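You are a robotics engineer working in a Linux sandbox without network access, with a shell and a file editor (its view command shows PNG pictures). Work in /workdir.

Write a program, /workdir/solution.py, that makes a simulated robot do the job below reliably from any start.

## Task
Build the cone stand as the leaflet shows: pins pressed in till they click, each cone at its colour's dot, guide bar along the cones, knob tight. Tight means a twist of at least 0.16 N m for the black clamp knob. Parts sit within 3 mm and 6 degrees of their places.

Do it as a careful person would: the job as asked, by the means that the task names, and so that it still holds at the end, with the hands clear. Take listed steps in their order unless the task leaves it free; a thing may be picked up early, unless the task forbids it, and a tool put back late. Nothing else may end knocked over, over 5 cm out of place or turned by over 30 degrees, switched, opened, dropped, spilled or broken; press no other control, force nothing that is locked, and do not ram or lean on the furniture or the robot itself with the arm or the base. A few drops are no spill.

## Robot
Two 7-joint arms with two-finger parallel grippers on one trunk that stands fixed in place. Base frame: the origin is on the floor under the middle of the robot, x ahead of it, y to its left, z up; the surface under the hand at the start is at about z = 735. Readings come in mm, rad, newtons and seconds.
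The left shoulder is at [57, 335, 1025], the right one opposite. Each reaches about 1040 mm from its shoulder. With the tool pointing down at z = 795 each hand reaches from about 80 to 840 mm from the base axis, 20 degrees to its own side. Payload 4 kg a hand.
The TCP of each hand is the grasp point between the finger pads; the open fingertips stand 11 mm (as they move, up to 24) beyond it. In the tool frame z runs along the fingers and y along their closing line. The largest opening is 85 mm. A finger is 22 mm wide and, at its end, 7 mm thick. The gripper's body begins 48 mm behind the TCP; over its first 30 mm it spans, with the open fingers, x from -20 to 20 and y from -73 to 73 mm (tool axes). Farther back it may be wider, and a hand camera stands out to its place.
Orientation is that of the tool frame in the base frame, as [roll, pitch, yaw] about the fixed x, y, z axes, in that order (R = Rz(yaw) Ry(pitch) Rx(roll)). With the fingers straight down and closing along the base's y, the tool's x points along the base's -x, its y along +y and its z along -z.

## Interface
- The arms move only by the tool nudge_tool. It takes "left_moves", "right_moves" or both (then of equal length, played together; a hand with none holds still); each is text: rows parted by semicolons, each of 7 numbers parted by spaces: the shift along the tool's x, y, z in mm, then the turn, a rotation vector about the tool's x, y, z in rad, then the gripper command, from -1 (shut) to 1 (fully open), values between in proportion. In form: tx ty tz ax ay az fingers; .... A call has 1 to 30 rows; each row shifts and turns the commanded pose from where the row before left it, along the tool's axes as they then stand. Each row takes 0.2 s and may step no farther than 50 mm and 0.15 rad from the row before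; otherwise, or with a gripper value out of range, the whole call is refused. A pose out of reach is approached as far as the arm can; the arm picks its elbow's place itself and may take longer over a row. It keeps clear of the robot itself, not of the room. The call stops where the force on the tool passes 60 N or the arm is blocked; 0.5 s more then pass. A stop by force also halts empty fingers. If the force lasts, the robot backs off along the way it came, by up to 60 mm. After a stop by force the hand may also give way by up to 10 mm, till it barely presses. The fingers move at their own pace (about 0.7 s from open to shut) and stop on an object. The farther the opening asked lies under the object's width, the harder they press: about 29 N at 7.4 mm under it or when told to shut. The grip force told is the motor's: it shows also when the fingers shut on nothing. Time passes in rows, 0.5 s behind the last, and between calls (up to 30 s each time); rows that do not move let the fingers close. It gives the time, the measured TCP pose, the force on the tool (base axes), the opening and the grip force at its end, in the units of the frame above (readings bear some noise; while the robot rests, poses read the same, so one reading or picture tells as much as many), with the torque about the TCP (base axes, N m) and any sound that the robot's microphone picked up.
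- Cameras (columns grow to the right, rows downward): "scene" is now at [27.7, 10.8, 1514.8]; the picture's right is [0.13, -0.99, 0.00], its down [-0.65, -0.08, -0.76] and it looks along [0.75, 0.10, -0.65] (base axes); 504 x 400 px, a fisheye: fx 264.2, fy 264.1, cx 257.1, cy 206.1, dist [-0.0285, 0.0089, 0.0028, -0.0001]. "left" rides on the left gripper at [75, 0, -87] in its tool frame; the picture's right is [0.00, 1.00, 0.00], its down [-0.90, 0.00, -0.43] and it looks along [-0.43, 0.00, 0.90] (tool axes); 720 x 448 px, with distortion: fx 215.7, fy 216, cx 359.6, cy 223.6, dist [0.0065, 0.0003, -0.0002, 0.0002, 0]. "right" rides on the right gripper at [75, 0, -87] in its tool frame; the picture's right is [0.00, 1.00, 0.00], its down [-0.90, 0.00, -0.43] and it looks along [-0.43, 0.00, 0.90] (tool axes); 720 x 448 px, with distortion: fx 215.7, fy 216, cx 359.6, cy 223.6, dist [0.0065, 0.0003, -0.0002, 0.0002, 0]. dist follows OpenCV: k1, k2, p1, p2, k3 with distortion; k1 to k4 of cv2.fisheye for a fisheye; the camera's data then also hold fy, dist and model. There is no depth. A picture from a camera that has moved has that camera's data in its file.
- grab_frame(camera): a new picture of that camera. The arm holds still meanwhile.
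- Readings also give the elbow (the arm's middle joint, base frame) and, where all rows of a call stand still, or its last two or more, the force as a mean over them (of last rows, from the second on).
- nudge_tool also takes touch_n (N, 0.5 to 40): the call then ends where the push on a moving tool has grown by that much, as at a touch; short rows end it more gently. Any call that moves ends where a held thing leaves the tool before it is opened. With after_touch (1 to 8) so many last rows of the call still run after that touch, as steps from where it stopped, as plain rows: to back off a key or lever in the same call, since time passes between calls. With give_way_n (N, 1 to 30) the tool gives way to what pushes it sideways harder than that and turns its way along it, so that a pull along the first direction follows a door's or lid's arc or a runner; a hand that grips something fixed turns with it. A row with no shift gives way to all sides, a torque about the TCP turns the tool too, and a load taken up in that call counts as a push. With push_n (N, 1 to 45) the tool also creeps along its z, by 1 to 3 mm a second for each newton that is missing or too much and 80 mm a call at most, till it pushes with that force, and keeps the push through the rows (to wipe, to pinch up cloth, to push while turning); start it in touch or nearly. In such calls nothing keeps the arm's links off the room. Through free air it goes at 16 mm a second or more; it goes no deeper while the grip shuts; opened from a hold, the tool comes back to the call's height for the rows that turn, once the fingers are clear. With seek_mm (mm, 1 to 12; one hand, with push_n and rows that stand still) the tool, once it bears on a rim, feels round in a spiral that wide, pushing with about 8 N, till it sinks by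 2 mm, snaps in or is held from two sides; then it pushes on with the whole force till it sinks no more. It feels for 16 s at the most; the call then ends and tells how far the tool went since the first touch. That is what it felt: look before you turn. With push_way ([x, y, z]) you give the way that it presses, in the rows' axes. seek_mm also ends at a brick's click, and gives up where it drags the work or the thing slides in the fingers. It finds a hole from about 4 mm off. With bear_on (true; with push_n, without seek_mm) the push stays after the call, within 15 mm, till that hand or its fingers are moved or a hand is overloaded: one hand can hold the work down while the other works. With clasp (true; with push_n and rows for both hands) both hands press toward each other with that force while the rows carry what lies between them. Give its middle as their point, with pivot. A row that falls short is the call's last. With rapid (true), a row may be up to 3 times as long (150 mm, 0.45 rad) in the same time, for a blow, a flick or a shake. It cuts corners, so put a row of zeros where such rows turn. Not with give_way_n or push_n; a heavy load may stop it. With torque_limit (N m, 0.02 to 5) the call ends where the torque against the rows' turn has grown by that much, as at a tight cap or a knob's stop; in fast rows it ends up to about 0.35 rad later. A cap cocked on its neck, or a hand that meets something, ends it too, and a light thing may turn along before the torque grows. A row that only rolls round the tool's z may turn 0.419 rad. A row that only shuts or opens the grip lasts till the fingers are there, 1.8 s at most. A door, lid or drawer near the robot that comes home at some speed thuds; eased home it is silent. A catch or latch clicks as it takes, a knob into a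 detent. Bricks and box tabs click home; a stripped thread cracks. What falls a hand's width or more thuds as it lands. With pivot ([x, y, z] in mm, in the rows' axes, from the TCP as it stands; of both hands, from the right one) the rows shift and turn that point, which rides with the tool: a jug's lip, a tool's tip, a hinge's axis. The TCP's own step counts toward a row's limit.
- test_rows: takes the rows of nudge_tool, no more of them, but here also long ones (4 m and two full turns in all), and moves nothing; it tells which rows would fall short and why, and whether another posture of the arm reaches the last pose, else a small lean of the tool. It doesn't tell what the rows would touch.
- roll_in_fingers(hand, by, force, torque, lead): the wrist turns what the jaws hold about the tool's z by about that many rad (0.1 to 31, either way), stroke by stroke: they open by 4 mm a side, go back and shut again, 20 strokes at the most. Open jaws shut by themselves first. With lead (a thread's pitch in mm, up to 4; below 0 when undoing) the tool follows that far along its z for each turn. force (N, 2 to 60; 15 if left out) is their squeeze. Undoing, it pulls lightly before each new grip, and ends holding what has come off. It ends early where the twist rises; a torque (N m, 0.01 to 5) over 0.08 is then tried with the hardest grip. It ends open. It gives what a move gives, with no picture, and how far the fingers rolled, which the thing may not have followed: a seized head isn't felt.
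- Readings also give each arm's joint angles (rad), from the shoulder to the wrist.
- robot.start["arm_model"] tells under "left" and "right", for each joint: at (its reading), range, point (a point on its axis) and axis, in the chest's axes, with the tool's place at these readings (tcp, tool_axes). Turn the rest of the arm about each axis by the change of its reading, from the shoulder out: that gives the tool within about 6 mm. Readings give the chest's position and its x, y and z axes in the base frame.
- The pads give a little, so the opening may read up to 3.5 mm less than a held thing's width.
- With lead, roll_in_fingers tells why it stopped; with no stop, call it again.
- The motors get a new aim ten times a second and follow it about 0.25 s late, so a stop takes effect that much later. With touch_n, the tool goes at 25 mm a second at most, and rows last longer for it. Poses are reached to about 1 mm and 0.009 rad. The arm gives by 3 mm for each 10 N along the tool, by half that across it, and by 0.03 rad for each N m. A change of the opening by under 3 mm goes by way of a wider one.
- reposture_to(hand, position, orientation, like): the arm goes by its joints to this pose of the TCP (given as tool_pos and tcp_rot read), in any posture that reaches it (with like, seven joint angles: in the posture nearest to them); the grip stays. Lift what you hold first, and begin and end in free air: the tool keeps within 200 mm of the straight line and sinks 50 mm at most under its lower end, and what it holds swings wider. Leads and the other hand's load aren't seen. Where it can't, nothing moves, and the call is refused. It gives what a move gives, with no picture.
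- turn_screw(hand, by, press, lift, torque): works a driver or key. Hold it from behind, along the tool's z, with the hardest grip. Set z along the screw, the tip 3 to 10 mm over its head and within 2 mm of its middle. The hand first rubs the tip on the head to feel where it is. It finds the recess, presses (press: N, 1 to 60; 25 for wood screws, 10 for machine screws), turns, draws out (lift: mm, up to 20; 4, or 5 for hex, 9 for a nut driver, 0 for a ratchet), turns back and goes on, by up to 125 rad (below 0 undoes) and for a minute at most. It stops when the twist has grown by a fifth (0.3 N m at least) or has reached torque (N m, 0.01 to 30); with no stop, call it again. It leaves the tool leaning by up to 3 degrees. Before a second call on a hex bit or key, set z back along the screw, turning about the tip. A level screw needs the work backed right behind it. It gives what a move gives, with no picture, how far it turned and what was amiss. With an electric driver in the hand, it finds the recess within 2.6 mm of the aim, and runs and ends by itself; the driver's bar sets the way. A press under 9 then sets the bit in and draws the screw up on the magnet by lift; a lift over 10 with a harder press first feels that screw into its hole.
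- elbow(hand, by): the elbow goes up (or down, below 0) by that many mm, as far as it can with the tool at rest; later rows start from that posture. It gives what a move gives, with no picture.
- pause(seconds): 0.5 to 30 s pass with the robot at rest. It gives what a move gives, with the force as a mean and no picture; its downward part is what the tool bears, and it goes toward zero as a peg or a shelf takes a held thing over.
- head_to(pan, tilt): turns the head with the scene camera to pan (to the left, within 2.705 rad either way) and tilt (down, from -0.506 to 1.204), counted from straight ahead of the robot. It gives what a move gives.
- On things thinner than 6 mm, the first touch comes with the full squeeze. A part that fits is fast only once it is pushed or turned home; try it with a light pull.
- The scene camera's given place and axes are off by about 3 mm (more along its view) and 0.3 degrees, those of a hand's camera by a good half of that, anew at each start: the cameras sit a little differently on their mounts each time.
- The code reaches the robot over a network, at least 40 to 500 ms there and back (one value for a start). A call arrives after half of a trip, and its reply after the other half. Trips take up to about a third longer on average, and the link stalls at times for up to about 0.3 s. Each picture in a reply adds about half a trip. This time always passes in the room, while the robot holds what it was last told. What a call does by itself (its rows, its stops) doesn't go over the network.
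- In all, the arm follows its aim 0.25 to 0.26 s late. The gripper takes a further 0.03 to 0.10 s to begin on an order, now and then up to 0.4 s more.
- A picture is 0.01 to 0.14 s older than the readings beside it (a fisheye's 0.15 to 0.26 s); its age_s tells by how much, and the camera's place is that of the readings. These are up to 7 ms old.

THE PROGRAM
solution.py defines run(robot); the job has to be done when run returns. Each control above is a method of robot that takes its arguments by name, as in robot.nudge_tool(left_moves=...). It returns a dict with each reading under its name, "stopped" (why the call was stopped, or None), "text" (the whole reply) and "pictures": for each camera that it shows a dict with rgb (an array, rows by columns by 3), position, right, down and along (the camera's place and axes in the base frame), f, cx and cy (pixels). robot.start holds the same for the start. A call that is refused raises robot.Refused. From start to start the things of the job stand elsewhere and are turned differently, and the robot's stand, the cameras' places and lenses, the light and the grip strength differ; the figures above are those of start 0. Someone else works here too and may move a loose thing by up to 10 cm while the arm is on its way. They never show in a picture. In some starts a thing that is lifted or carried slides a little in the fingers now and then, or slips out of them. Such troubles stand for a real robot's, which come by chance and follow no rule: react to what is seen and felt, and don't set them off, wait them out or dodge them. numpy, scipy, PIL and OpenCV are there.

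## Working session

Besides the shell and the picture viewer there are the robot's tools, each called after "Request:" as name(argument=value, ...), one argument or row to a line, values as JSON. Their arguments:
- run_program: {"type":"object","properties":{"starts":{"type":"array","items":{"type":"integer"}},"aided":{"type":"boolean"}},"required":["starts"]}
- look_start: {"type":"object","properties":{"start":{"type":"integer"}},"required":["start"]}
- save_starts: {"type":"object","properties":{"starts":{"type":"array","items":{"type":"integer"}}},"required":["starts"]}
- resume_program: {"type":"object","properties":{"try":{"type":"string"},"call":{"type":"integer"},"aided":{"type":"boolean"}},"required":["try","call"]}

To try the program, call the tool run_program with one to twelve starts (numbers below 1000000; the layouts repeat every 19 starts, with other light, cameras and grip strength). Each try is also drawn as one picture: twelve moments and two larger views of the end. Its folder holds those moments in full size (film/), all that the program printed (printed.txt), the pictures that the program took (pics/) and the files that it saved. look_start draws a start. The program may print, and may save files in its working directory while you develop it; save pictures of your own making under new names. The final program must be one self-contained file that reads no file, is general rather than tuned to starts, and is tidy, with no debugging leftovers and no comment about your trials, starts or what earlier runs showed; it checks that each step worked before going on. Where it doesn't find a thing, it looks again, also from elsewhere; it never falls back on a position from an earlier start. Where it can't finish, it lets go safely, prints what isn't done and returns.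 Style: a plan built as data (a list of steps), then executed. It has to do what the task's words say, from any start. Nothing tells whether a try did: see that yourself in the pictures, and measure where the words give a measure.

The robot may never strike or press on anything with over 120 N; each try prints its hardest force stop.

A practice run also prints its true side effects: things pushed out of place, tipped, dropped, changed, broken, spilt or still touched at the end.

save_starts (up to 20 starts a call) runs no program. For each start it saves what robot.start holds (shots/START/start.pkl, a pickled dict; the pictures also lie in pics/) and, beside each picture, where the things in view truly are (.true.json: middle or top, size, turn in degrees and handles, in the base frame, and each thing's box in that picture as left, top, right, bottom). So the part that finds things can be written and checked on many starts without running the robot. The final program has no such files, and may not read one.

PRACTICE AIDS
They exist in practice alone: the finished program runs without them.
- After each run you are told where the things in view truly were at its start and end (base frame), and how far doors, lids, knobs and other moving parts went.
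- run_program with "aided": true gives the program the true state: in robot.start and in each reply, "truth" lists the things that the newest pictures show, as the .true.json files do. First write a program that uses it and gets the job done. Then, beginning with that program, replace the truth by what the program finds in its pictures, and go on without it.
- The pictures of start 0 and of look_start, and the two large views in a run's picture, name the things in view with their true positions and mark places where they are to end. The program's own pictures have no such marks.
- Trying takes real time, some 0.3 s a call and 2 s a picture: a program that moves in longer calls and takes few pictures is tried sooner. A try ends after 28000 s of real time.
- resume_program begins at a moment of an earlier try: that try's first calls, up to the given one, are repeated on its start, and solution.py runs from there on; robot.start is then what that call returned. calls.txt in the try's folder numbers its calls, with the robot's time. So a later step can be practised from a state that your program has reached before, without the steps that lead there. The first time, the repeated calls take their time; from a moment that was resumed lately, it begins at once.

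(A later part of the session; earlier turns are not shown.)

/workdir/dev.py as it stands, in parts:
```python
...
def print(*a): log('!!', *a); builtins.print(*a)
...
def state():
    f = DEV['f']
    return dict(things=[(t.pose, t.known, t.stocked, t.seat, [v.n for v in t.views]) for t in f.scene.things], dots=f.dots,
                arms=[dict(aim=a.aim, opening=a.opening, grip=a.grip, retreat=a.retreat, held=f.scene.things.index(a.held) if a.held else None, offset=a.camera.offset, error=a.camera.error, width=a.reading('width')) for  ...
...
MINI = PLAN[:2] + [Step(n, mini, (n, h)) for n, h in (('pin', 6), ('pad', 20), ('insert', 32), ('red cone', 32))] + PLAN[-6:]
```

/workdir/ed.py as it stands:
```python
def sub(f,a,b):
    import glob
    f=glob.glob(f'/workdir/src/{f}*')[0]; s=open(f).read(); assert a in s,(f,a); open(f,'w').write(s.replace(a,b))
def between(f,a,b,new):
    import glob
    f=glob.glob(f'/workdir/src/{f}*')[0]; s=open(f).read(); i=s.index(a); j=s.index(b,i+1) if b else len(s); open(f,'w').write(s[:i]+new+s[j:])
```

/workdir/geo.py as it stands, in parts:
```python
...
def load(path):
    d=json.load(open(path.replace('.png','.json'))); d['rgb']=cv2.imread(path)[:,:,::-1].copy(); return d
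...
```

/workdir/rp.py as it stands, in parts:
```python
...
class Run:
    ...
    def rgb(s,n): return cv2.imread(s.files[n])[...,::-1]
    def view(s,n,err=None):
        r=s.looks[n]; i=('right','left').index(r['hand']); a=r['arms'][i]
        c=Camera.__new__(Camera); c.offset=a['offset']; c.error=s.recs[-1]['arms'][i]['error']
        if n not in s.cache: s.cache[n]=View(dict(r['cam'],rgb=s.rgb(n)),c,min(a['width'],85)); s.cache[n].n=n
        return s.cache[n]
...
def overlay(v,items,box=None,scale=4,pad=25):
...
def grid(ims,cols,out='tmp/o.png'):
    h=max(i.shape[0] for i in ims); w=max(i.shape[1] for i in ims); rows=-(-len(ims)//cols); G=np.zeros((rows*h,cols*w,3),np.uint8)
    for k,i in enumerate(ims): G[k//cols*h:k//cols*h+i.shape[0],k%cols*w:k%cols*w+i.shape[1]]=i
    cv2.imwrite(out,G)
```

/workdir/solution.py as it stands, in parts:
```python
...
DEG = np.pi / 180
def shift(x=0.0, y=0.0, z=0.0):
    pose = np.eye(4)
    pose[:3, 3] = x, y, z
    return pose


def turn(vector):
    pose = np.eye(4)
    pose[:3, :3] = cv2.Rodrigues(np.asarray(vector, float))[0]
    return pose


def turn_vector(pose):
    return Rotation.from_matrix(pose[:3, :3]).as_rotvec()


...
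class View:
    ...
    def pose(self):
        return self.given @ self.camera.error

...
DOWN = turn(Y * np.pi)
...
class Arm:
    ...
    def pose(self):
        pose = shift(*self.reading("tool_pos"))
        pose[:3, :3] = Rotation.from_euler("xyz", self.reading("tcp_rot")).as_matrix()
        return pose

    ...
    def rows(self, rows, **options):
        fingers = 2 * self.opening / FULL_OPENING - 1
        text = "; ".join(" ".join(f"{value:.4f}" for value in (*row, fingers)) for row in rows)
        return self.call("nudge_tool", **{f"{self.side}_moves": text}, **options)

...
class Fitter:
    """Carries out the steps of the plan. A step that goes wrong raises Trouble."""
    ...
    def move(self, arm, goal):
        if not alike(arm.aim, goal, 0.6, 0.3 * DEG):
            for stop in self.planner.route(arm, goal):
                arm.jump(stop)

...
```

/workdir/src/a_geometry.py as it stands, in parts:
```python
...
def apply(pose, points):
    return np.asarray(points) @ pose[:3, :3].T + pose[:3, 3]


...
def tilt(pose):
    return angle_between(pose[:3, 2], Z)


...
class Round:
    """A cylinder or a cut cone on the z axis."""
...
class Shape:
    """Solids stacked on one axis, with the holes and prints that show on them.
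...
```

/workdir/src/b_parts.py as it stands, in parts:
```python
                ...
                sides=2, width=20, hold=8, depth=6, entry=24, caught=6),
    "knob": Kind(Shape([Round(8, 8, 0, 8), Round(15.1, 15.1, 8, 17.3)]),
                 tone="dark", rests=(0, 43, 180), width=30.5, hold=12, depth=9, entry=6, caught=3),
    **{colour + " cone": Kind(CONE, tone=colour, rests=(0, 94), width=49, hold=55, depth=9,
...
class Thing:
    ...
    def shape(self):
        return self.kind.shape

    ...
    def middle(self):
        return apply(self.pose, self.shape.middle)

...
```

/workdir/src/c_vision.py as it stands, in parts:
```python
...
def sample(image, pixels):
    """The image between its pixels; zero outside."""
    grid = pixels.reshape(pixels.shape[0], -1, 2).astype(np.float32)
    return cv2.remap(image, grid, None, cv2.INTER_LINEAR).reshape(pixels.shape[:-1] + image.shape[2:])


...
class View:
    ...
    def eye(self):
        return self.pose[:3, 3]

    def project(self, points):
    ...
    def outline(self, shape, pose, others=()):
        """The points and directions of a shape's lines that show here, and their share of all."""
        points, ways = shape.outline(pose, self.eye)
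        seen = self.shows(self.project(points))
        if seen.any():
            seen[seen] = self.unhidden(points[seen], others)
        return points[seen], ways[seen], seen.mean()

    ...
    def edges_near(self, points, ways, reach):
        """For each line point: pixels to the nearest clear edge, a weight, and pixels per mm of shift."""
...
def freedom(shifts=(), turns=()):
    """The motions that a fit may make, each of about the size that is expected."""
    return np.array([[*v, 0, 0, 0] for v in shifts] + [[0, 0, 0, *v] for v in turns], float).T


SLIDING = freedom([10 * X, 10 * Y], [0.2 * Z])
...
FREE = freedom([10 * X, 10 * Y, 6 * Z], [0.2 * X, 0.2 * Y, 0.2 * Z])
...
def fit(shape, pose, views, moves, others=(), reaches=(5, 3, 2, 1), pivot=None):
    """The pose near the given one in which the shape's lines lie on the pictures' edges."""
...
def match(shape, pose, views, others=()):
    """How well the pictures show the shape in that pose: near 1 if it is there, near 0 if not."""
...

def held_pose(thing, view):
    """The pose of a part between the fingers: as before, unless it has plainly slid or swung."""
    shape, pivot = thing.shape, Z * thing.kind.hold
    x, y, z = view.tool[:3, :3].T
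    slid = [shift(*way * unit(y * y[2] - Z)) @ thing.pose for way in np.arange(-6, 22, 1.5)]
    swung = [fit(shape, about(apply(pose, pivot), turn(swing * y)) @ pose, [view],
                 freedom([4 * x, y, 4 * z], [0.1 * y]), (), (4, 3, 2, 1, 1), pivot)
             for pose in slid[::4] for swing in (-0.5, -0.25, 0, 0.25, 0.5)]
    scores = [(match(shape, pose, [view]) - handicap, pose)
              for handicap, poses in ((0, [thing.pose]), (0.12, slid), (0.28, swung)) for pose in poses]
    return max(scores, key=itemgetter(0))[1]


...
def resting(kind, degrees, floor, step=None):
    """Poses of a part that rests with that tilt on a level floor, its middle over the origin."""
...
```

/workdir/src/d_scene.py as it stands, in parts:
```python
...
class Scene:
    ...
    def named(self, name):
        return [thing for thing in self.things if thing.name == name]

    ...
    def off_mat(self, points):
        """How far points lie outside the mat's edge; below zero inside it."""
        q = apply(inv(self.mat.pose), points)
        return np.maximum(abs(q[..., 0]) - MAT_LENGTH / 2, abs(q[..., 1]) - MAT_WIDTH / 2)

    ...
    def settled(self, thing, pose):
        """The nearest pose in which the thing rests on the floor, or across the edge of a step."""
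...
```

View /workdir/tmp/o.png

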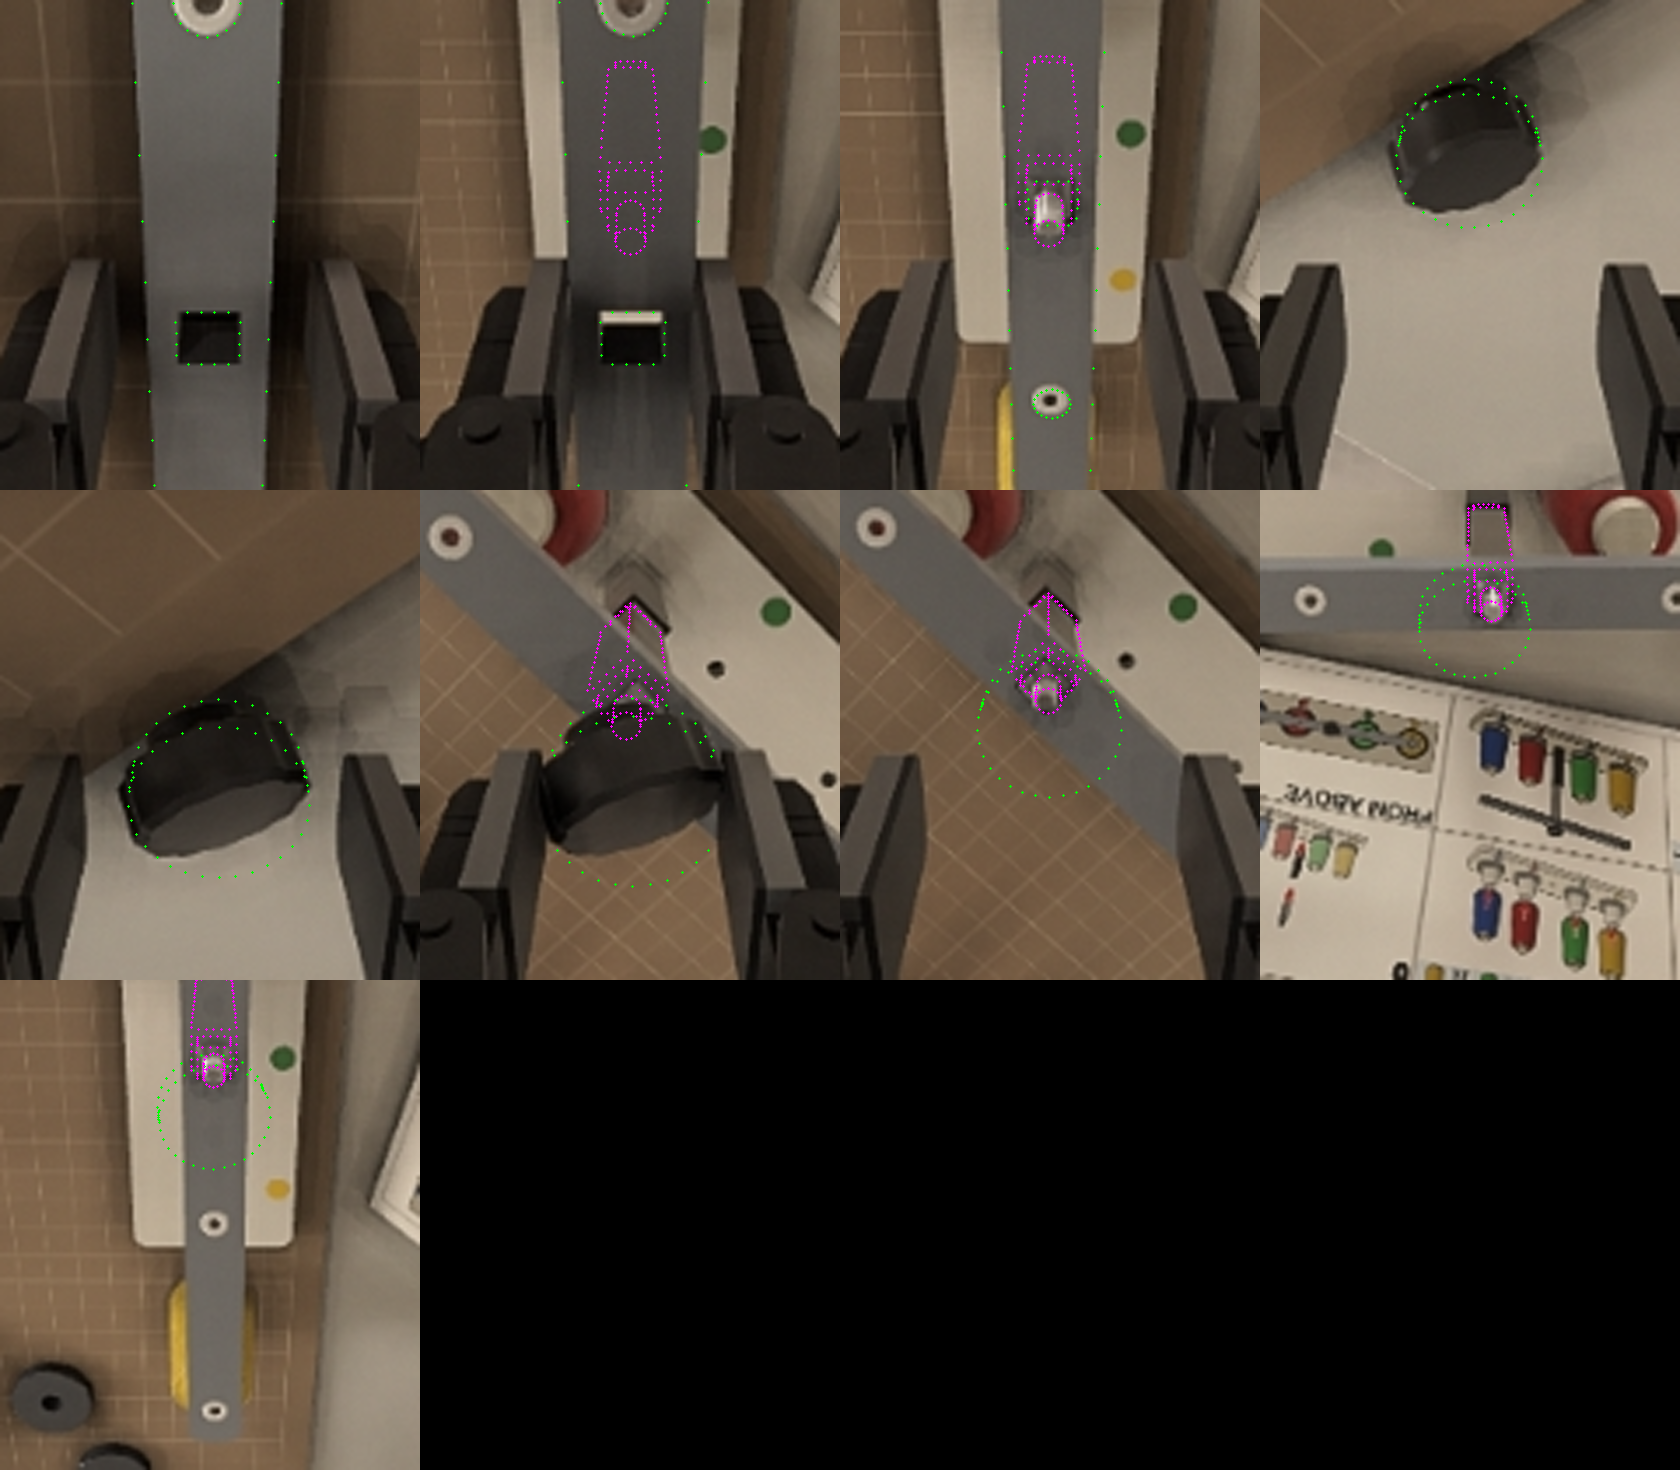

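```bash
cd /workdir && cat src/[a-z]_*.py > solution.py && cat >> solution.py <<'E'
def run(robot):
    import pickle
    f=Fitter(robot); a=f.arms[0]; P=shift(600,-120,960)@turn(Z*2.5)@DOWN; f.move(a,P); out={}
    def err(): return np.r_[(a.pose-a.aim)[:3,3],turn_vector(a.pose@inv(a.aim))/DEG]
    def nudge(way,n,**k):
        a.rows([[*(way@a.aim[:3,:3]/n),0,0,0]]*n,**k); a.aim=shift(*way)@a.aim; return err()
    def jump(way): a.jump(shift(*way)@a.aim); return err()
    for name,fn in dict(n4x4=lambda:nudge(-16*Z,4,touch_n=4.5),n4x1=lambda:nudge(-4*Z,1,touch_n=4.5),n1x4=lambda:nudge(-4*Z,4,touch_n=4.5),n04x10=lambda:nudge(-4*Z,10,touch_n=4.5),plain1x4=lambda:nudge(-4*Z,4),still=lambda:nudge(0*Z,2),jump4=lambda:jump(-4*Z),jump0=lambda:jump(0*Z)).items():
        a.jump(shift(z=60)@P); E=np.array([fn() for _ in range(10)]); out[name]=E
    pickle.dump(out,open('e.pkl','wb'))
E
```

```text
(no output)
```

Request:
run_program(
  starts=[24,31],
  aided=true,
)

```text
start 24: the program ran to its end; ended at 130 s after 89 calls; force stops 0; side effects: none; picture: runs/012_start24/film.png
truly, at the start (base frame, mm): cone stand base middle [482.0, 73.0, 751.0], turned 90.0 degrees; grey felt pad middle [353.0, 397.0, 747.0], turned -13.0 degrees; white cone insert middle [229.0, -48.0, 758.0], turned -4.0 degrees; yellow overlock cone middle [482.0, -155.0, 789.0], turned -173.0 degrees; grey felt pad middle [528.0, 409.0, 747.0], turned -29.0 degrees; white cone insert middle [238.0, -103.0, 758.0], turned 116.0 degrees; green overlock cone middle [434.0, 478.0, 789.0], turned -166.0 degrees; grey felt pad middle [409.0, -310.0, 747.0], turned -8.0 degrees; white cone insert middle [389.0, 323.0, 758.0], turned 151.0 degrees; red overlock cone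 middle [511.0, -352.0, 789.0], turned -95.0 degrees; grey felt pad middle [370.0, -235.0, 747.0], turned -90.0 degrees; white cone insert middle [202.0, 450.0, 758.0], turned 81.0 degrees; blue overlock cone middle [529.0, 298.0, 789.0], turned -14.0 degrees; black lower mast middle [265.0, -252.0, 804.0], turned -90.0 degrees; silver upper mast middle [265.0, -198.0, 806.0], turned -90.0 degrees; thread guide bar middle [340.0, 40.0, 747.0], turned -90.0 degrees
truly, at the end (base frame, mm): cone stand base middle [482.0, 73.0, 751.0], turned 90.0 degrees; grey felt pad middle [353.0, 397.0, 747.0], turned -13.0 degrees; white cone insert middle [229.0, -48.0, 758.0], turned -4.0 degrees; yellow overlock cone middle [482.0, -155.0, 789.0], turned -173.0 degrees; grey felt pad middle [528.0, 409.0, 747.0], turned -29.0 degrees; white cone insert middle [238.0, -103.0, 758.0], turned 116.0 degrees; green overlock cone middle [434.0, 478.0, 789.0], turned -166.0 degrees; grey felt pad middle [409.0, -310.0, 747.0], turned -8.0 degrees; white cone insert middle [389.0, 323.0, 758.0], turned 151.0 degrees; red overlock cone middle [511.0, -352.0, 789.0], turned -95.0 degrees; grey felt pad middle [370.0, -235.0, 747.0], turned -90.0 degrees; white cone insert middle [202.0, 450.0, 758.0], turned 81.0 degrees; blue overlock cone middle [529.0, 298.0, 789.0], turned -14.0 degrees; black lower mast middle [265.0, -252.0, 804.0], turned -90.0 degrees; silver upper mast middle [265.0, -198.0, 806.0], turned -90.0 degrees; thread guide bar middle [340.0, 40.0, 747.0], turned -90.0 degrees

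start 31: the program ran to its end; ended at 119 s after 89 calls; force stops 0; side effects: none; picture: runs/012_start31/film.png
truly, at the start (base frame, mm): cone stand base middle [590.0, -60.0, 751.0], turned -90.0 degrees; grey felt pad middle [403.0, 268.0, 747.0], turned -19.0 degrees; white cone insert middle [677.0, -89.0, 758.0], turned 158.0 degrees; yellow overlock cone middle [726.0, -389.0, 786.0], turned -125.0 degrees; grey felt pad middle [684.0, 154.0, 747.0], turned -9.0 degrees; white cone insert middle [389.0, -203.0, 758.0], turned 107.0 degrees; green overlock cone middle [642.0, 333.0, 789.0], turned -178.0 degrees; grey felt pad middle [500.0, -591.0, 741.0], turned -82.0 degrees; white cone insert middle [569.0, 391.0, 756.0], turned -147.0 degrees; red overlock cone middle [517.0, -564.0, 770.0], turned -2.0 degrees; grey felt pad middle [552.0, -336.0, 747.0], turned -126.0 degrees; white cone insert middle [371.0, 349.0, 758.0], turned 160.0 degrees; blue overlock cone middle [574.0, 212.0, 789.0], turned -102.0 degrees; black lower mast middle [415.0, -352.0, 804.0], turned -90.0 degrees; silver upper mast middle [415.0, -298.0, 806.0], turned -90.0 degrees; thread guide bar middle [490.0, -60.0, 747.0], turned -90.0 degrees
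truly, at the end (base frame, mm): cone stand base middle [590.0, -60.0, 751.0], turned -90.0 degrees; grey felt pad middle [403.0, 268.0, 747.0], turned -19.0 degrees; white cone insert middle [677.0, -89.0, 758.0], turned 158.0 degrees; yellow overlock cone middle [726.0, -389.0, 786.0], turned -125.0 degrees; grey felt pad middle [684.0, 154.0, 747.0], turned -9.0 degrees; white cone insert middle [389.0, -203.0, 758.0], turned 107.0 degrees; green overlock cone middle [642.0, 333.0, 789.0], turned -178.0 degrees; grey felt pad middle [500.0, -591.0, 741.0], turned -82.0 degrees; white cone insert middle [569.0, 391.0, 756.0], turned -147.0 degrees; red overlock cone middle [517.0, -564.0, 770.0], turned -2.0 degrees; grey felt pad middle [552.0, -336.0, 747.0], turned -126.0 degrees; white cone insert middle [371.0, 349.0, 758.0], turned 160.0 degrees; blue overlock cone middle [574.0, 212.0, 789.0], turned -102.0 degrees; black lower mast middle [415.0, -352.0, 804.0], turned -90.0 degrees; silver upper mast middle [415.0, -298.0, 806.0], turned -90.0 degrees; thread guide bar middle [490.0, -60.0, 747.0], turned -90.0 degrees
```

```bash
cd /workdir && python - <<'E'
import pickle,glob,numpy as np
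np.set_printoptions(precision=2,suppress=True,linewidth=200)
D=[pickle.load(open(f,'rb')) for f in glob.glob('runs/012*/e.pkl')]
for k in D[0]:
    E=np.vstack([d[k] for d in D]); dE=np.vstack([np.diff(d[k],axis=0) for d in D])
    print(k.ljust(9),'rms',np.sqrt((E**2).mean(0)),'step',np.sqrt((dE**2).mean(0)))
print(D[0]['n1x4'][:,:2].T); print(D[0]['jump4'][:,:2].T)
E
```

```text
n4x4      rms [0.34 0.37 0.45 0.1  0.17 0.19] step [0.52 0.4  0.74 0.05 0.04 0.  ]
n4x1      rms [0.27 0.58 0.73 0.11 0.17 0.19] step [0.28 0.68 0.74 0.05 0.04 0.  ]
n1x4      rms [0.48 0.49 0.4  0.1  0.11 0.19] step [0.52 0.7  0.56 0.02 0.03 0.  ]
n04x10    rms [0.53 0.43 0.5  0.1  0.11 0.19] step [0.73 0.57 0.71 0.02 0.01 0.  ]
plain1x4  rms [0.45 0.58 0.39 0.1  0.11 0.19] step [0.59 0.96 0.6  0.02 0.01 0.  ]
still     rms [0.37 0.3  0.3  0.1  0.11 0.19] step [0.06 0.   0.03 0.   0.   0.  ]
jump4     rms [0.28 0.14 0.24 0.1  0.11 0.19] step [0.33 0.14 0.34 0.02 0.02 0.  ]
jump0     rms [0.14 0.25 0.37 0.1  0.11 0.19] step [0.   0.02 0.02 0.02 0.02 0.  ]
[[ 0.2  0.3 -0.2 -0.1  0.4 -0.7 -0.5  0.3  0.3  0.1]
 [ 0.4  0.2  0.5  0.1  0.3  0.   0.1  0.  -0.1 -0.2]]
[[-0.2  0.1  0.4  0.   0.2  0.2  0.   0.4  0.2  0. ]
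 [-0.1  0.   0.2  0.2  0.1  0.1  0.1  0.1  0.   0. ]]
```

```bash
cd /workdir
cat > a.py <<'E'
from rp import *
ims=[]
for d,lo,hi in (('011_start0',172,200),('011_start24',190,202)):
  R=Run(d); ns=[n for n in R.looks if lo<n<hi]; print(ns)
  for n in ns:
    sc,h=R.state(n); v=R.view(n); t=sc.named('knob')[0]; c=v.project(t.middle).astype(int)
    v.rgb=np.uint8(255*(v.rgb/255)**.55); ims.append(overlay(v,[(t.shape,t.pose)]*(d=='011_start0'),(*(c-32),*(c+32)),6))
grid(ims,4)
E
python a.py
```

```text
[176, 178, 184, 191, 198]
[192, 195, 201]
```

View /workdir/tmp/o.png

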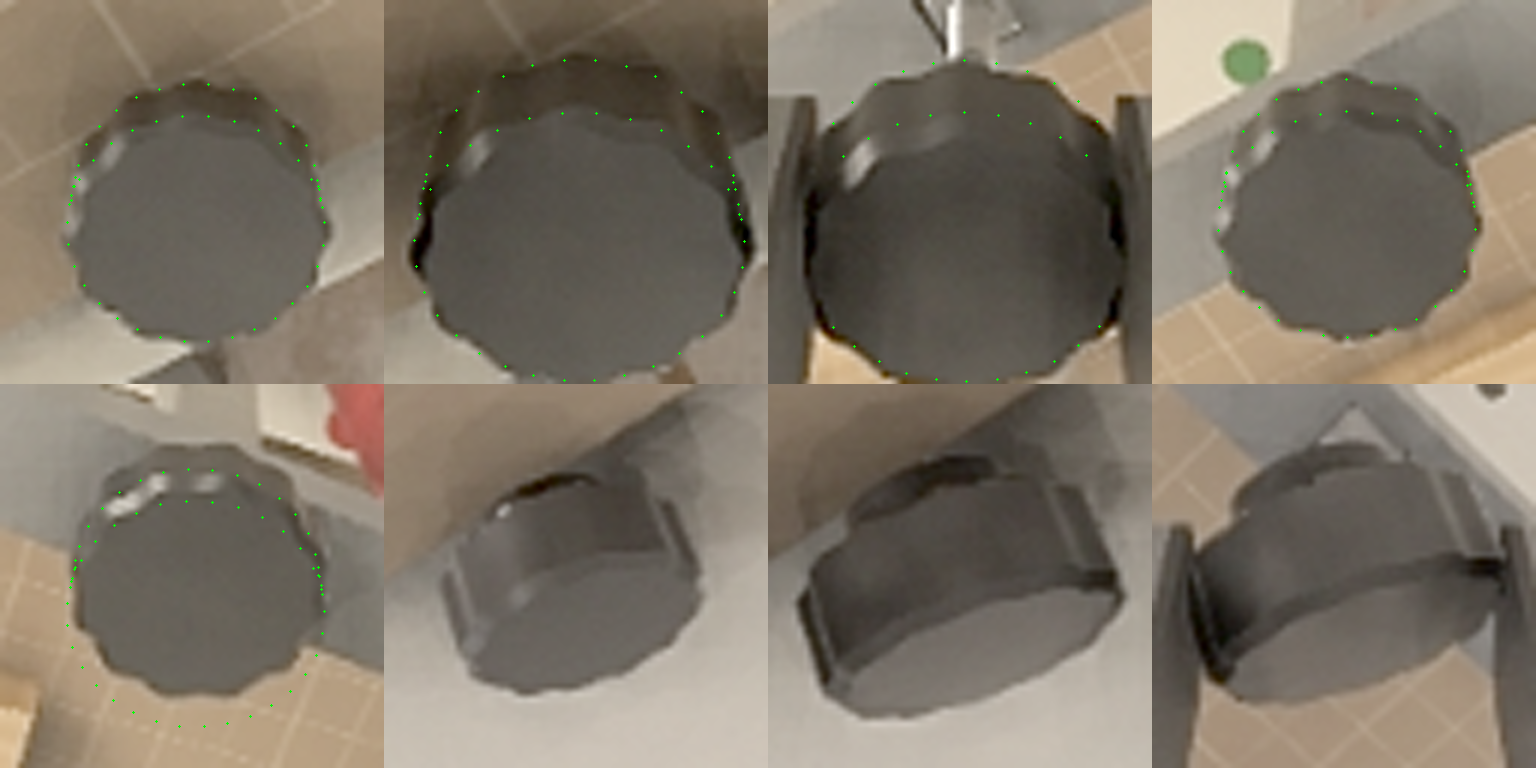

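```bash
cd /workdir && cat > a.py <<'E'
from rp import *
np.set_printoptions(precision=2)
R=Run('011_start24'); sc,_=R.state(192); t=sc.named('knob')[0]; V=[R.view(n) for n in [192,195]+t.vn]; print(t.vn)
R0=Run('011_start0'); s0,_=R0.state(178); t0=s0.named('knob')[0]; V0=[R0.view(n) for n in [178]+t0.vn]
R2=R; s2,_=R.state(290); t2=s2.named('knob')[0]; V2=[R.view(n) for n in t2.vn]
res=[]
for deg in (0,20,43):
  for p in resting(t.kind,deg,735,30*DEG):
    q=fit(t.shape,shift(*t.middle[:2])@p,V,FREE); res.append((match(t.shape,q,V),q))
res.sort(key=lambda r:-r[0]); print([(round(s,2),round(tilt(q)/DEG)) for s,q in res]); best=res[0][1]; print(best[:3,2:].T,sc.off_mat(best[:3,3]),apply(best,t.shape.points)[:,2].min(), sc.settled(t,best)[:3,2:].T)
def mk(rb,hb,r,top,ch): return Shape([Round(rb,rb,0,hb),Round(r,r,hb,top-ch)]+[Round(r,r-ch,top-ch,top)]*(ch>0))
for a in [(8,8,15.1,17.3,0),(8,7,15.1,17.3,0),(8,6,15.1,17.3,0),(9,7,15.1,17.3,0),(9,8,15.1,17.3,0),(10,7,15.1,17.3,0),(9,6,15.1,17.3,0),(9,7,15.1,18,1.5),(9,7,15.4,18,1.5),(9,7,15.1,17,0)]:
    sh=mk(*a); q=fit(sh,best,V,FREE,reaches=(2,1,1)); q0=fit(sh,t0.pose,V0,SLIDING,reaches=(2,1,1)); q2=fit(sh,t2.pose,V2,FREE,reaches=(2,1,1))
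    print(a,np.array([match(sh,q,V[:2]),match(sh,q,V[2:]),tilt(q)/DEG,apply(q,sh.points)[:,2].min(),match(sh,q0,V0[:2]),match(sh,q0,V0[2:]),match(sh,q2,V2),tilt(q2)/DEG]))
ims=[]
for v in V[:4]:
    c=v.project(t.middle).astype(int); v.rgb=np.uint8(255*(v.rgb/255)**.55); ims.append(overlay(v,[(t.shape,best)],(*(c-32),*(c+32)),5))
grid(ims,4)
E
python a.py
```

```text
[8, 10, 14, 12]
[(0.62, 34), (0.62, 11), (0.62, 32), (0.61, 31), (0.61, 20), (0.6, 21), (0.6, 21), (0.6, 21), (0.6, 21), (0.58, 17), (0.57, 35), (0.54, 28), (0.54, 22), (0.54, 21), (0.53, 41), (0.49, 13), (0.48, 22), (0.47, 29), (0.43, 31), (0.32, 33), (0.3, 38), (0.27, 37), (0.26, 42), (0.25, 38), (0.22, 39)]
[[   0.23    0.5     0.83]
 [ 285.26 -418.72  736.4 ]] 17.947653084569538 731.9730853996955 [[   0.23    0.5     0.83]
 [ 285.26 -418.72  739.43]]
(8, 8, 15.1, 17.3, 0) [  0.46   0.68  32.91 731.7    0.56   0.56   0.64  43.02]
(8, 7, 15.1, 17.3, 0) [  0.47   0.68  32.97 731.98   0.57   0.57   0.63  42.75]
(8, 6, 15.1, 17.3, 0) [  0.46   0.68  32.26 731.95   0.57   0.56   0.63  43.15]
(9, 7, 15.1, 17.3, 0) [  0.47   0.68  32.97 731.43   0.57   0.57   0.63  42.87]
(9, 8, 15.1, 17.3, 0) [  0.46   0.68  32.91 731.15   0.56   0.56   0.64  43.17]
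(10, 7, 15.1, 17.3, 0) [  0.47   0.68  32.97 730.89   0.55   0.56   0.62  42.61]
(9, 6, 15.1, 17.3, 0) [  0.46   0.68  32.26 731.42   0.57   0.56   0.63  43.15]
(9, 7, 15.1, 18, 1.5) [  0.37   0.57  32.13 732.96   0.54   0.56   0.57  38.35]
(9, 7, 15.4, 18, 1.5) [  0.36   0.59  28.61 732.45   0.59   0.57   0.59  39.72]
(9, 7, 15.1, 17, 0) [  0.48   0.68  33.12 731.64   0.57   0.57   0.64  43.06]
```

View /workdir/tmp/o.png

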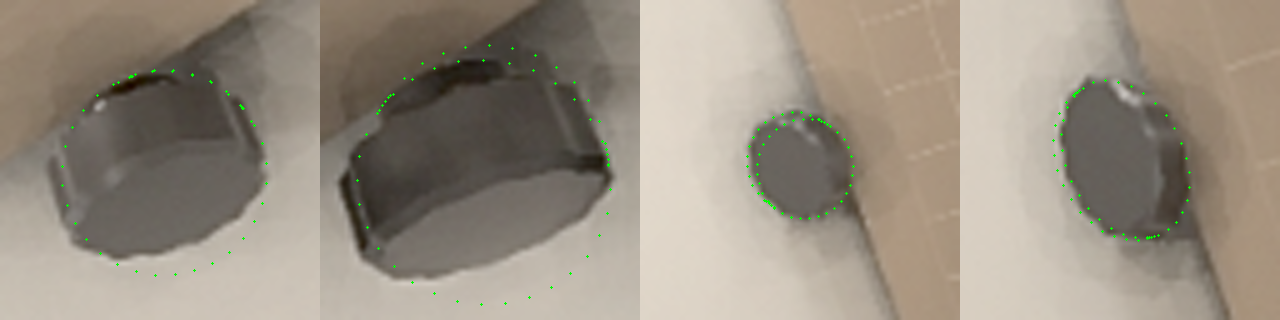

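```bash
cd /workdir && python - <<'E'
s=open('a.py').read()
s=s.replace("q=fit(t.shape,shift(*t.middle[:2])@p,V,FREE);","p=shift(*(apply(t.pose,12*Z)-apply(p,12*Z)))@p; q=fit(t.shape,fit(t.shape,p,V,freedom(6*np.eye(3)),reaches=(6,4)),V,FREE,reaches=(3,2,1));")
open('a.py','w').write(s)
E
python a.py
```

```text
[8, 10, 14, 12]
[(0.64, 16), (0.64, 8), (0.61, 34), (0.6, 30), (0.6, 21), (0.6, 16), (0.6, 21), (0.59, 21), (0.59, 17), (0.58, 40), (0.57, 36), (0.54, 20), (0.54, 13), (0.51, 43), (0.51, 14), (0.49, 21), (0.48, 17), (0.48, 32), (0.41, 34), (0.41, 36), (0.38, 36), (0.35, 34), (0.3, 39), (0.25, 40), (0.18, 47)]
[[   0.15    0.23    0.96]
 [ 285.35 -416.33  729.14]] 15.564774817377327 726.9269201888026 [[   0.15    0.23    0.96]
 [ 285.35 -416.33  737.38]]
(8, 8, 15.1, 17.3, 0) [  0.44   0.72  15.35 726.75   0.56   0.56   0.64  43.02]
(8, 7, 15.1, 17.3, 0) [  0.43   0.72  15.43 726.76   0.57   0.57   0.63  42.75]
(8, 6, 15.1, 17.3, 0) [  0.43   0.71  15.58 726.81   0.57   0.56   0.63  43.15]
(9, 7, 15.1, 17.3, 0) [  0.43   0.72  15.43 726.5    0.57   0.57   0.63  42.87]
(9, 8, 15.1, 17.3, 0) [  0.44   0.72  15.33 726.48   0.56   0.56   0.64  43.17]
(10, 7, 15.1, 17.3, 0) [  0.44   0.72  15.35 726.3    0.55   0.56   0.62  42.61]
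(9, 6, 15.1, 17.3, 0) [  0.43   0.71  15.58 726.55   0.57   0.56   0.63  43.15]
(9, 7, 15.1, 18, 1.5) [  0.42   0.62  15.57 727.33   0.54   0.56   0.57  38.35]
(9, 7, 15.4, 18, 1.5) [  0.42   0.65  13.39 727.49   0.59   0.57   0.59  39.72]
(9, 7, 15.1, 17, 0) [  0.43   0.72  15.39 726.74   0.57   0.57   0.64  43.06]
```

View /workdir/tmp/o.png

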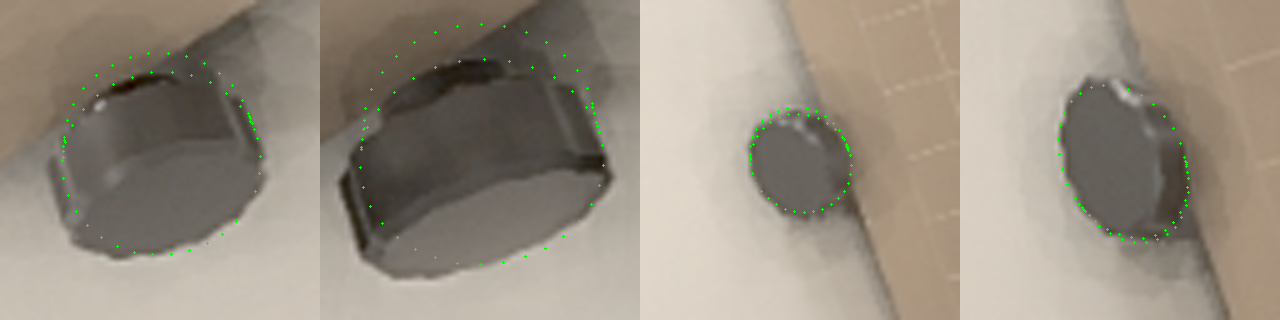

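```bash
cd /workdir && python - <<'E'
s=open('a.py').read()
s=s.replace("fit(t.shape,fit(t.shape,p,V,freedom(6*np.eye(3)),reaches=(6,4)),V,FREE,reaches=(3,2,1)); res.append((match(t.shape,q,V),q))","fit(t.shape,fit(t.shape,p,V[:2],freedom(6*np.eye(3)),reaches=(6,4)),V[:2],FREE,reaches=(3,2,1)); res.append((match(t.shape,q,V[:2]),q))").replace("q=fit(sh,best,V,FREE","q=fit(sh,best,V[:2],FREE")
open('a.py','w').write(s)
E
python a.py
```

```text
[8, 10, 14, 12]
[(0.61, 21), (0.61, 21), (0.6, 21), (0.54, 14), (0.53, 9), (0.52, 13), (0.52, 22), (0.48, 35), (0.47, 46), (0.46, 44), (0.45, 26), (0.42, 44), (0.39, 28), (0.36, 37), (0.35, 15), (0.34, 22), (0.32, 18), (0.28, 40), (0.28, 23), (0.22, 43), (0.21, 38), (0.14, 48), (0.13, 44), (0.13, 42), (0.12, 47)]
[[   0.03   -0.36    0.93]
 [ 288.91 -404.22  739.91]] 3.463843622242166 737.0099717890828 [[   0.03   -0.36    0.93]
 [ 288.91 -404.22  739.82]]
(8, 8, 15.1, 17.3, 0) [  0.61   0.56  21.36 736.99   0.56   0.56   0.64  43.02]
(8, 7, 15.1, 17.3, 0) [  0.61   0.58  22.04 736.74   0.57   0.57   0.63  42.75]
(8, 6, 15.1, 17.3, 0) [  0.58   0.54  21.48 736.92   0.57   0.56   0.63  43.15]
(9, 7, 15.1, 17.3, 0) [  0.59   0.61  21.23 735.25   0.57   0.57   0.63  42.87]
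(9, 8, 15.1, 17.3, 0) [  0.59   0.59  20.93 735.83   0.56   0.56   0.64  43.17]
(10, 7, 15.1, 17.3, 0) [  0.55   0.6   21.35 734.88   0.55   0.56   0.62  42.61]
(9, 6, 15.1, 17.3, 0) [  0.56   0.57  21.09 735.38   0.57   0.56   0.63  43.15]
(9, 7, 15.1, 18, 1.5) [  0.62   0.61  22.42 735.98   0.54   0.56   0.57  38.35]
(9, 7, 15.4, 18, 1.5) [  0.63   0.62  23.13 735.41   0.59   0.57   0.59  39.72]
(9, 7, 15.1, 17, 0) [  0.6    0.61  21.19 735.87   0.57   0.57   0.64  43.06]
```

View /workdir/tmp/o.png

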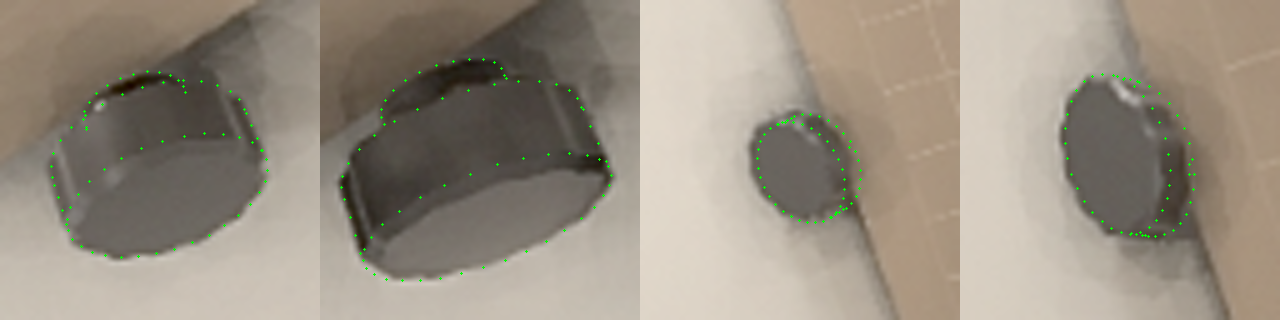

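```bash
cd /workdir && cat > e1.py <<'E'
from ed import *
sub('b_','''Shape([Round(8, 8, 0, 8), Round(15.1, 15.1, 8, 17.3)]),
                 tone="dark", rests=(0, 43, 180), width=30.5, hold=12, depth=9, entry=6, caught=3)''','''Shape([Round(8.3, 8.3, 0, 7.5), Round(15.2, 15.2, 7.5, 16.5), Round(15.2, 13.7, 16.5, 18)],
                       soft=[7.5, 16.5, 18]),
                 tone="dark", rests=(0, 45, 90, 180), width=30.5, hold=12, depth=9, entry=6, caught=2)''')
sub('c_','''def held_pose(''','''def closeness(shape, pose, views, others=()):
    """A finer measure than the match, to choose among poses that all fit roughly."""
    votes = [np.zeros(8)]
    for view in views:
        points, ways, _ = view.outline(shape, pose, others)
        if len(points):
            offsets, weights, _ = view.edges_near(points, ways, 1)
            votes.append(weights / (1 + (offsets / 0.7) ** 2))
    return float(np.concatenate(votes).mean())


def held_pose(''')
sub('c_','''    grid = pixels.reshape(pixels.shape[0], -1, 2).astype(np.float32)
    return cv2.remap(image, grid, None, cv2.INTER_LINEAR).reshape(pixels.shape[:-1] + image.shape[2:])
''','''    shape = pixels.shape[:-1] + image.shape[2:]
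    if not pixels.size:
        return np.zeros(shape, image.dtype)
    grid = pixels.reshape(pixels.shape[0], -1, 2).astype(np.float32)
    return cv2.remap(image, grid, None, cv2.INTER_LINEAR).reshape(shape)
''')
sub('c_','return points[seen], ways[seen], seen.mean()','return points[seen], ways[seen], seen.sum() / max(len(seen), 1)')
E
python e1.py; cat > a.py <<'E'
from rp import *
np.set_printoptions(precision=2)
R=Run('011_start24'); sc,_=R.state(192); t=sc.named('knob')[0]; V=[R.view(n) for n in [192]+t.vn]
for W in (V,V[1:],V[:1]):
  res=[]
  for deg in (0,20,43):
   for p in resting(t.kind,deg,735,45*DEG):
    p=shift(*(apply(t.pose,12*Z)-apply(p,12*Z)))@p; q=fit(t.shape,fit(t.shape,p,W,freedom(6*np.eye(3)),reaches=(6,4)),W,FREE,reaches=(3,2,1,1)); res.append((closeness(t.shape,q,W),match(t.shape,q,W),q))
  res.sort(key=lambda r:-r[0]); print([(round(s,2),round(m,2),q[:2,2].round(1).tolist()) for s,m,q in res[:8]],res[0][2][:3,3])
R0=Run('011_start0'); s0,_=R0.state(178); t0=s0.named('knob')[0]; print([round(match(t.shape,t0.pose,[R0.view(n)]),2) for n in [178]+t0.vn])
R=Run('010_start22'); ns=[n for n in R.looks if 80<n<113]; print(ns)
ims=[R.rgb(n)[...,::-1] for n in ns[1:4]]; R=Run('010_start24'); ims.append(R.rgb(max(R.looks))[...,::-1]); grid(ims,2)
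E
python a.py
```

```text
[(0.65, 0.72, [0.0, -0.3]), (0.64, 0.71, [0.0, -0.3]), (0.64, 0.72, [0.0, -0.3]), (0.62, 0.74, [0.1, -0.2]), (0.62, 0.74, [0.0, -0.2]), (0.62, 0.74, [0.0, -0.2]), (0.55, 0.64, [0.1, 0.4]), (0.55, 0.63, [0.2, -0.3])] [ 288.35 -407.7   736.5 ]
[(0.67, 0.74, [0.0, -0.3]), (0.66, 0.74, [-0.0, -0.3]), (0.65, 0.75, [0.0, -0.2]), (0.65, 0.75, [0.0, -0.2]), (0.64, 0.75, [0.0, -0.2]), (0.64, 0.75, [0.0, -0.2]), (0.63, 0.72, [0.1, -0.3]), (0.62, 0.72, [-0.1, -0.3])] [ 288.62 -407.98  736.34]
[(0.7, 0.64, [0.0, -0.4]), (0.7, 0.62, [0.0, -0.4]), (0.7, 0.63, [0.0, -0.4]), (0.65, 0.69, [0.0, -0.3]), (0.64, 0.69, [0.0, -0.3]), (0.5, 0.56, [0.1, -0.1]), (0.5, 0.56, [0.1, -0.1]), (0.48, 0.52, [0.6, 0.5])] [ 289.2  -403.48  741.44]
[0.54, 0.57, 0.59, 0.69, 0.46]
[83, 87, 89, 91, 96, 98, 100, 102, 106, 108, 110, 112]
```

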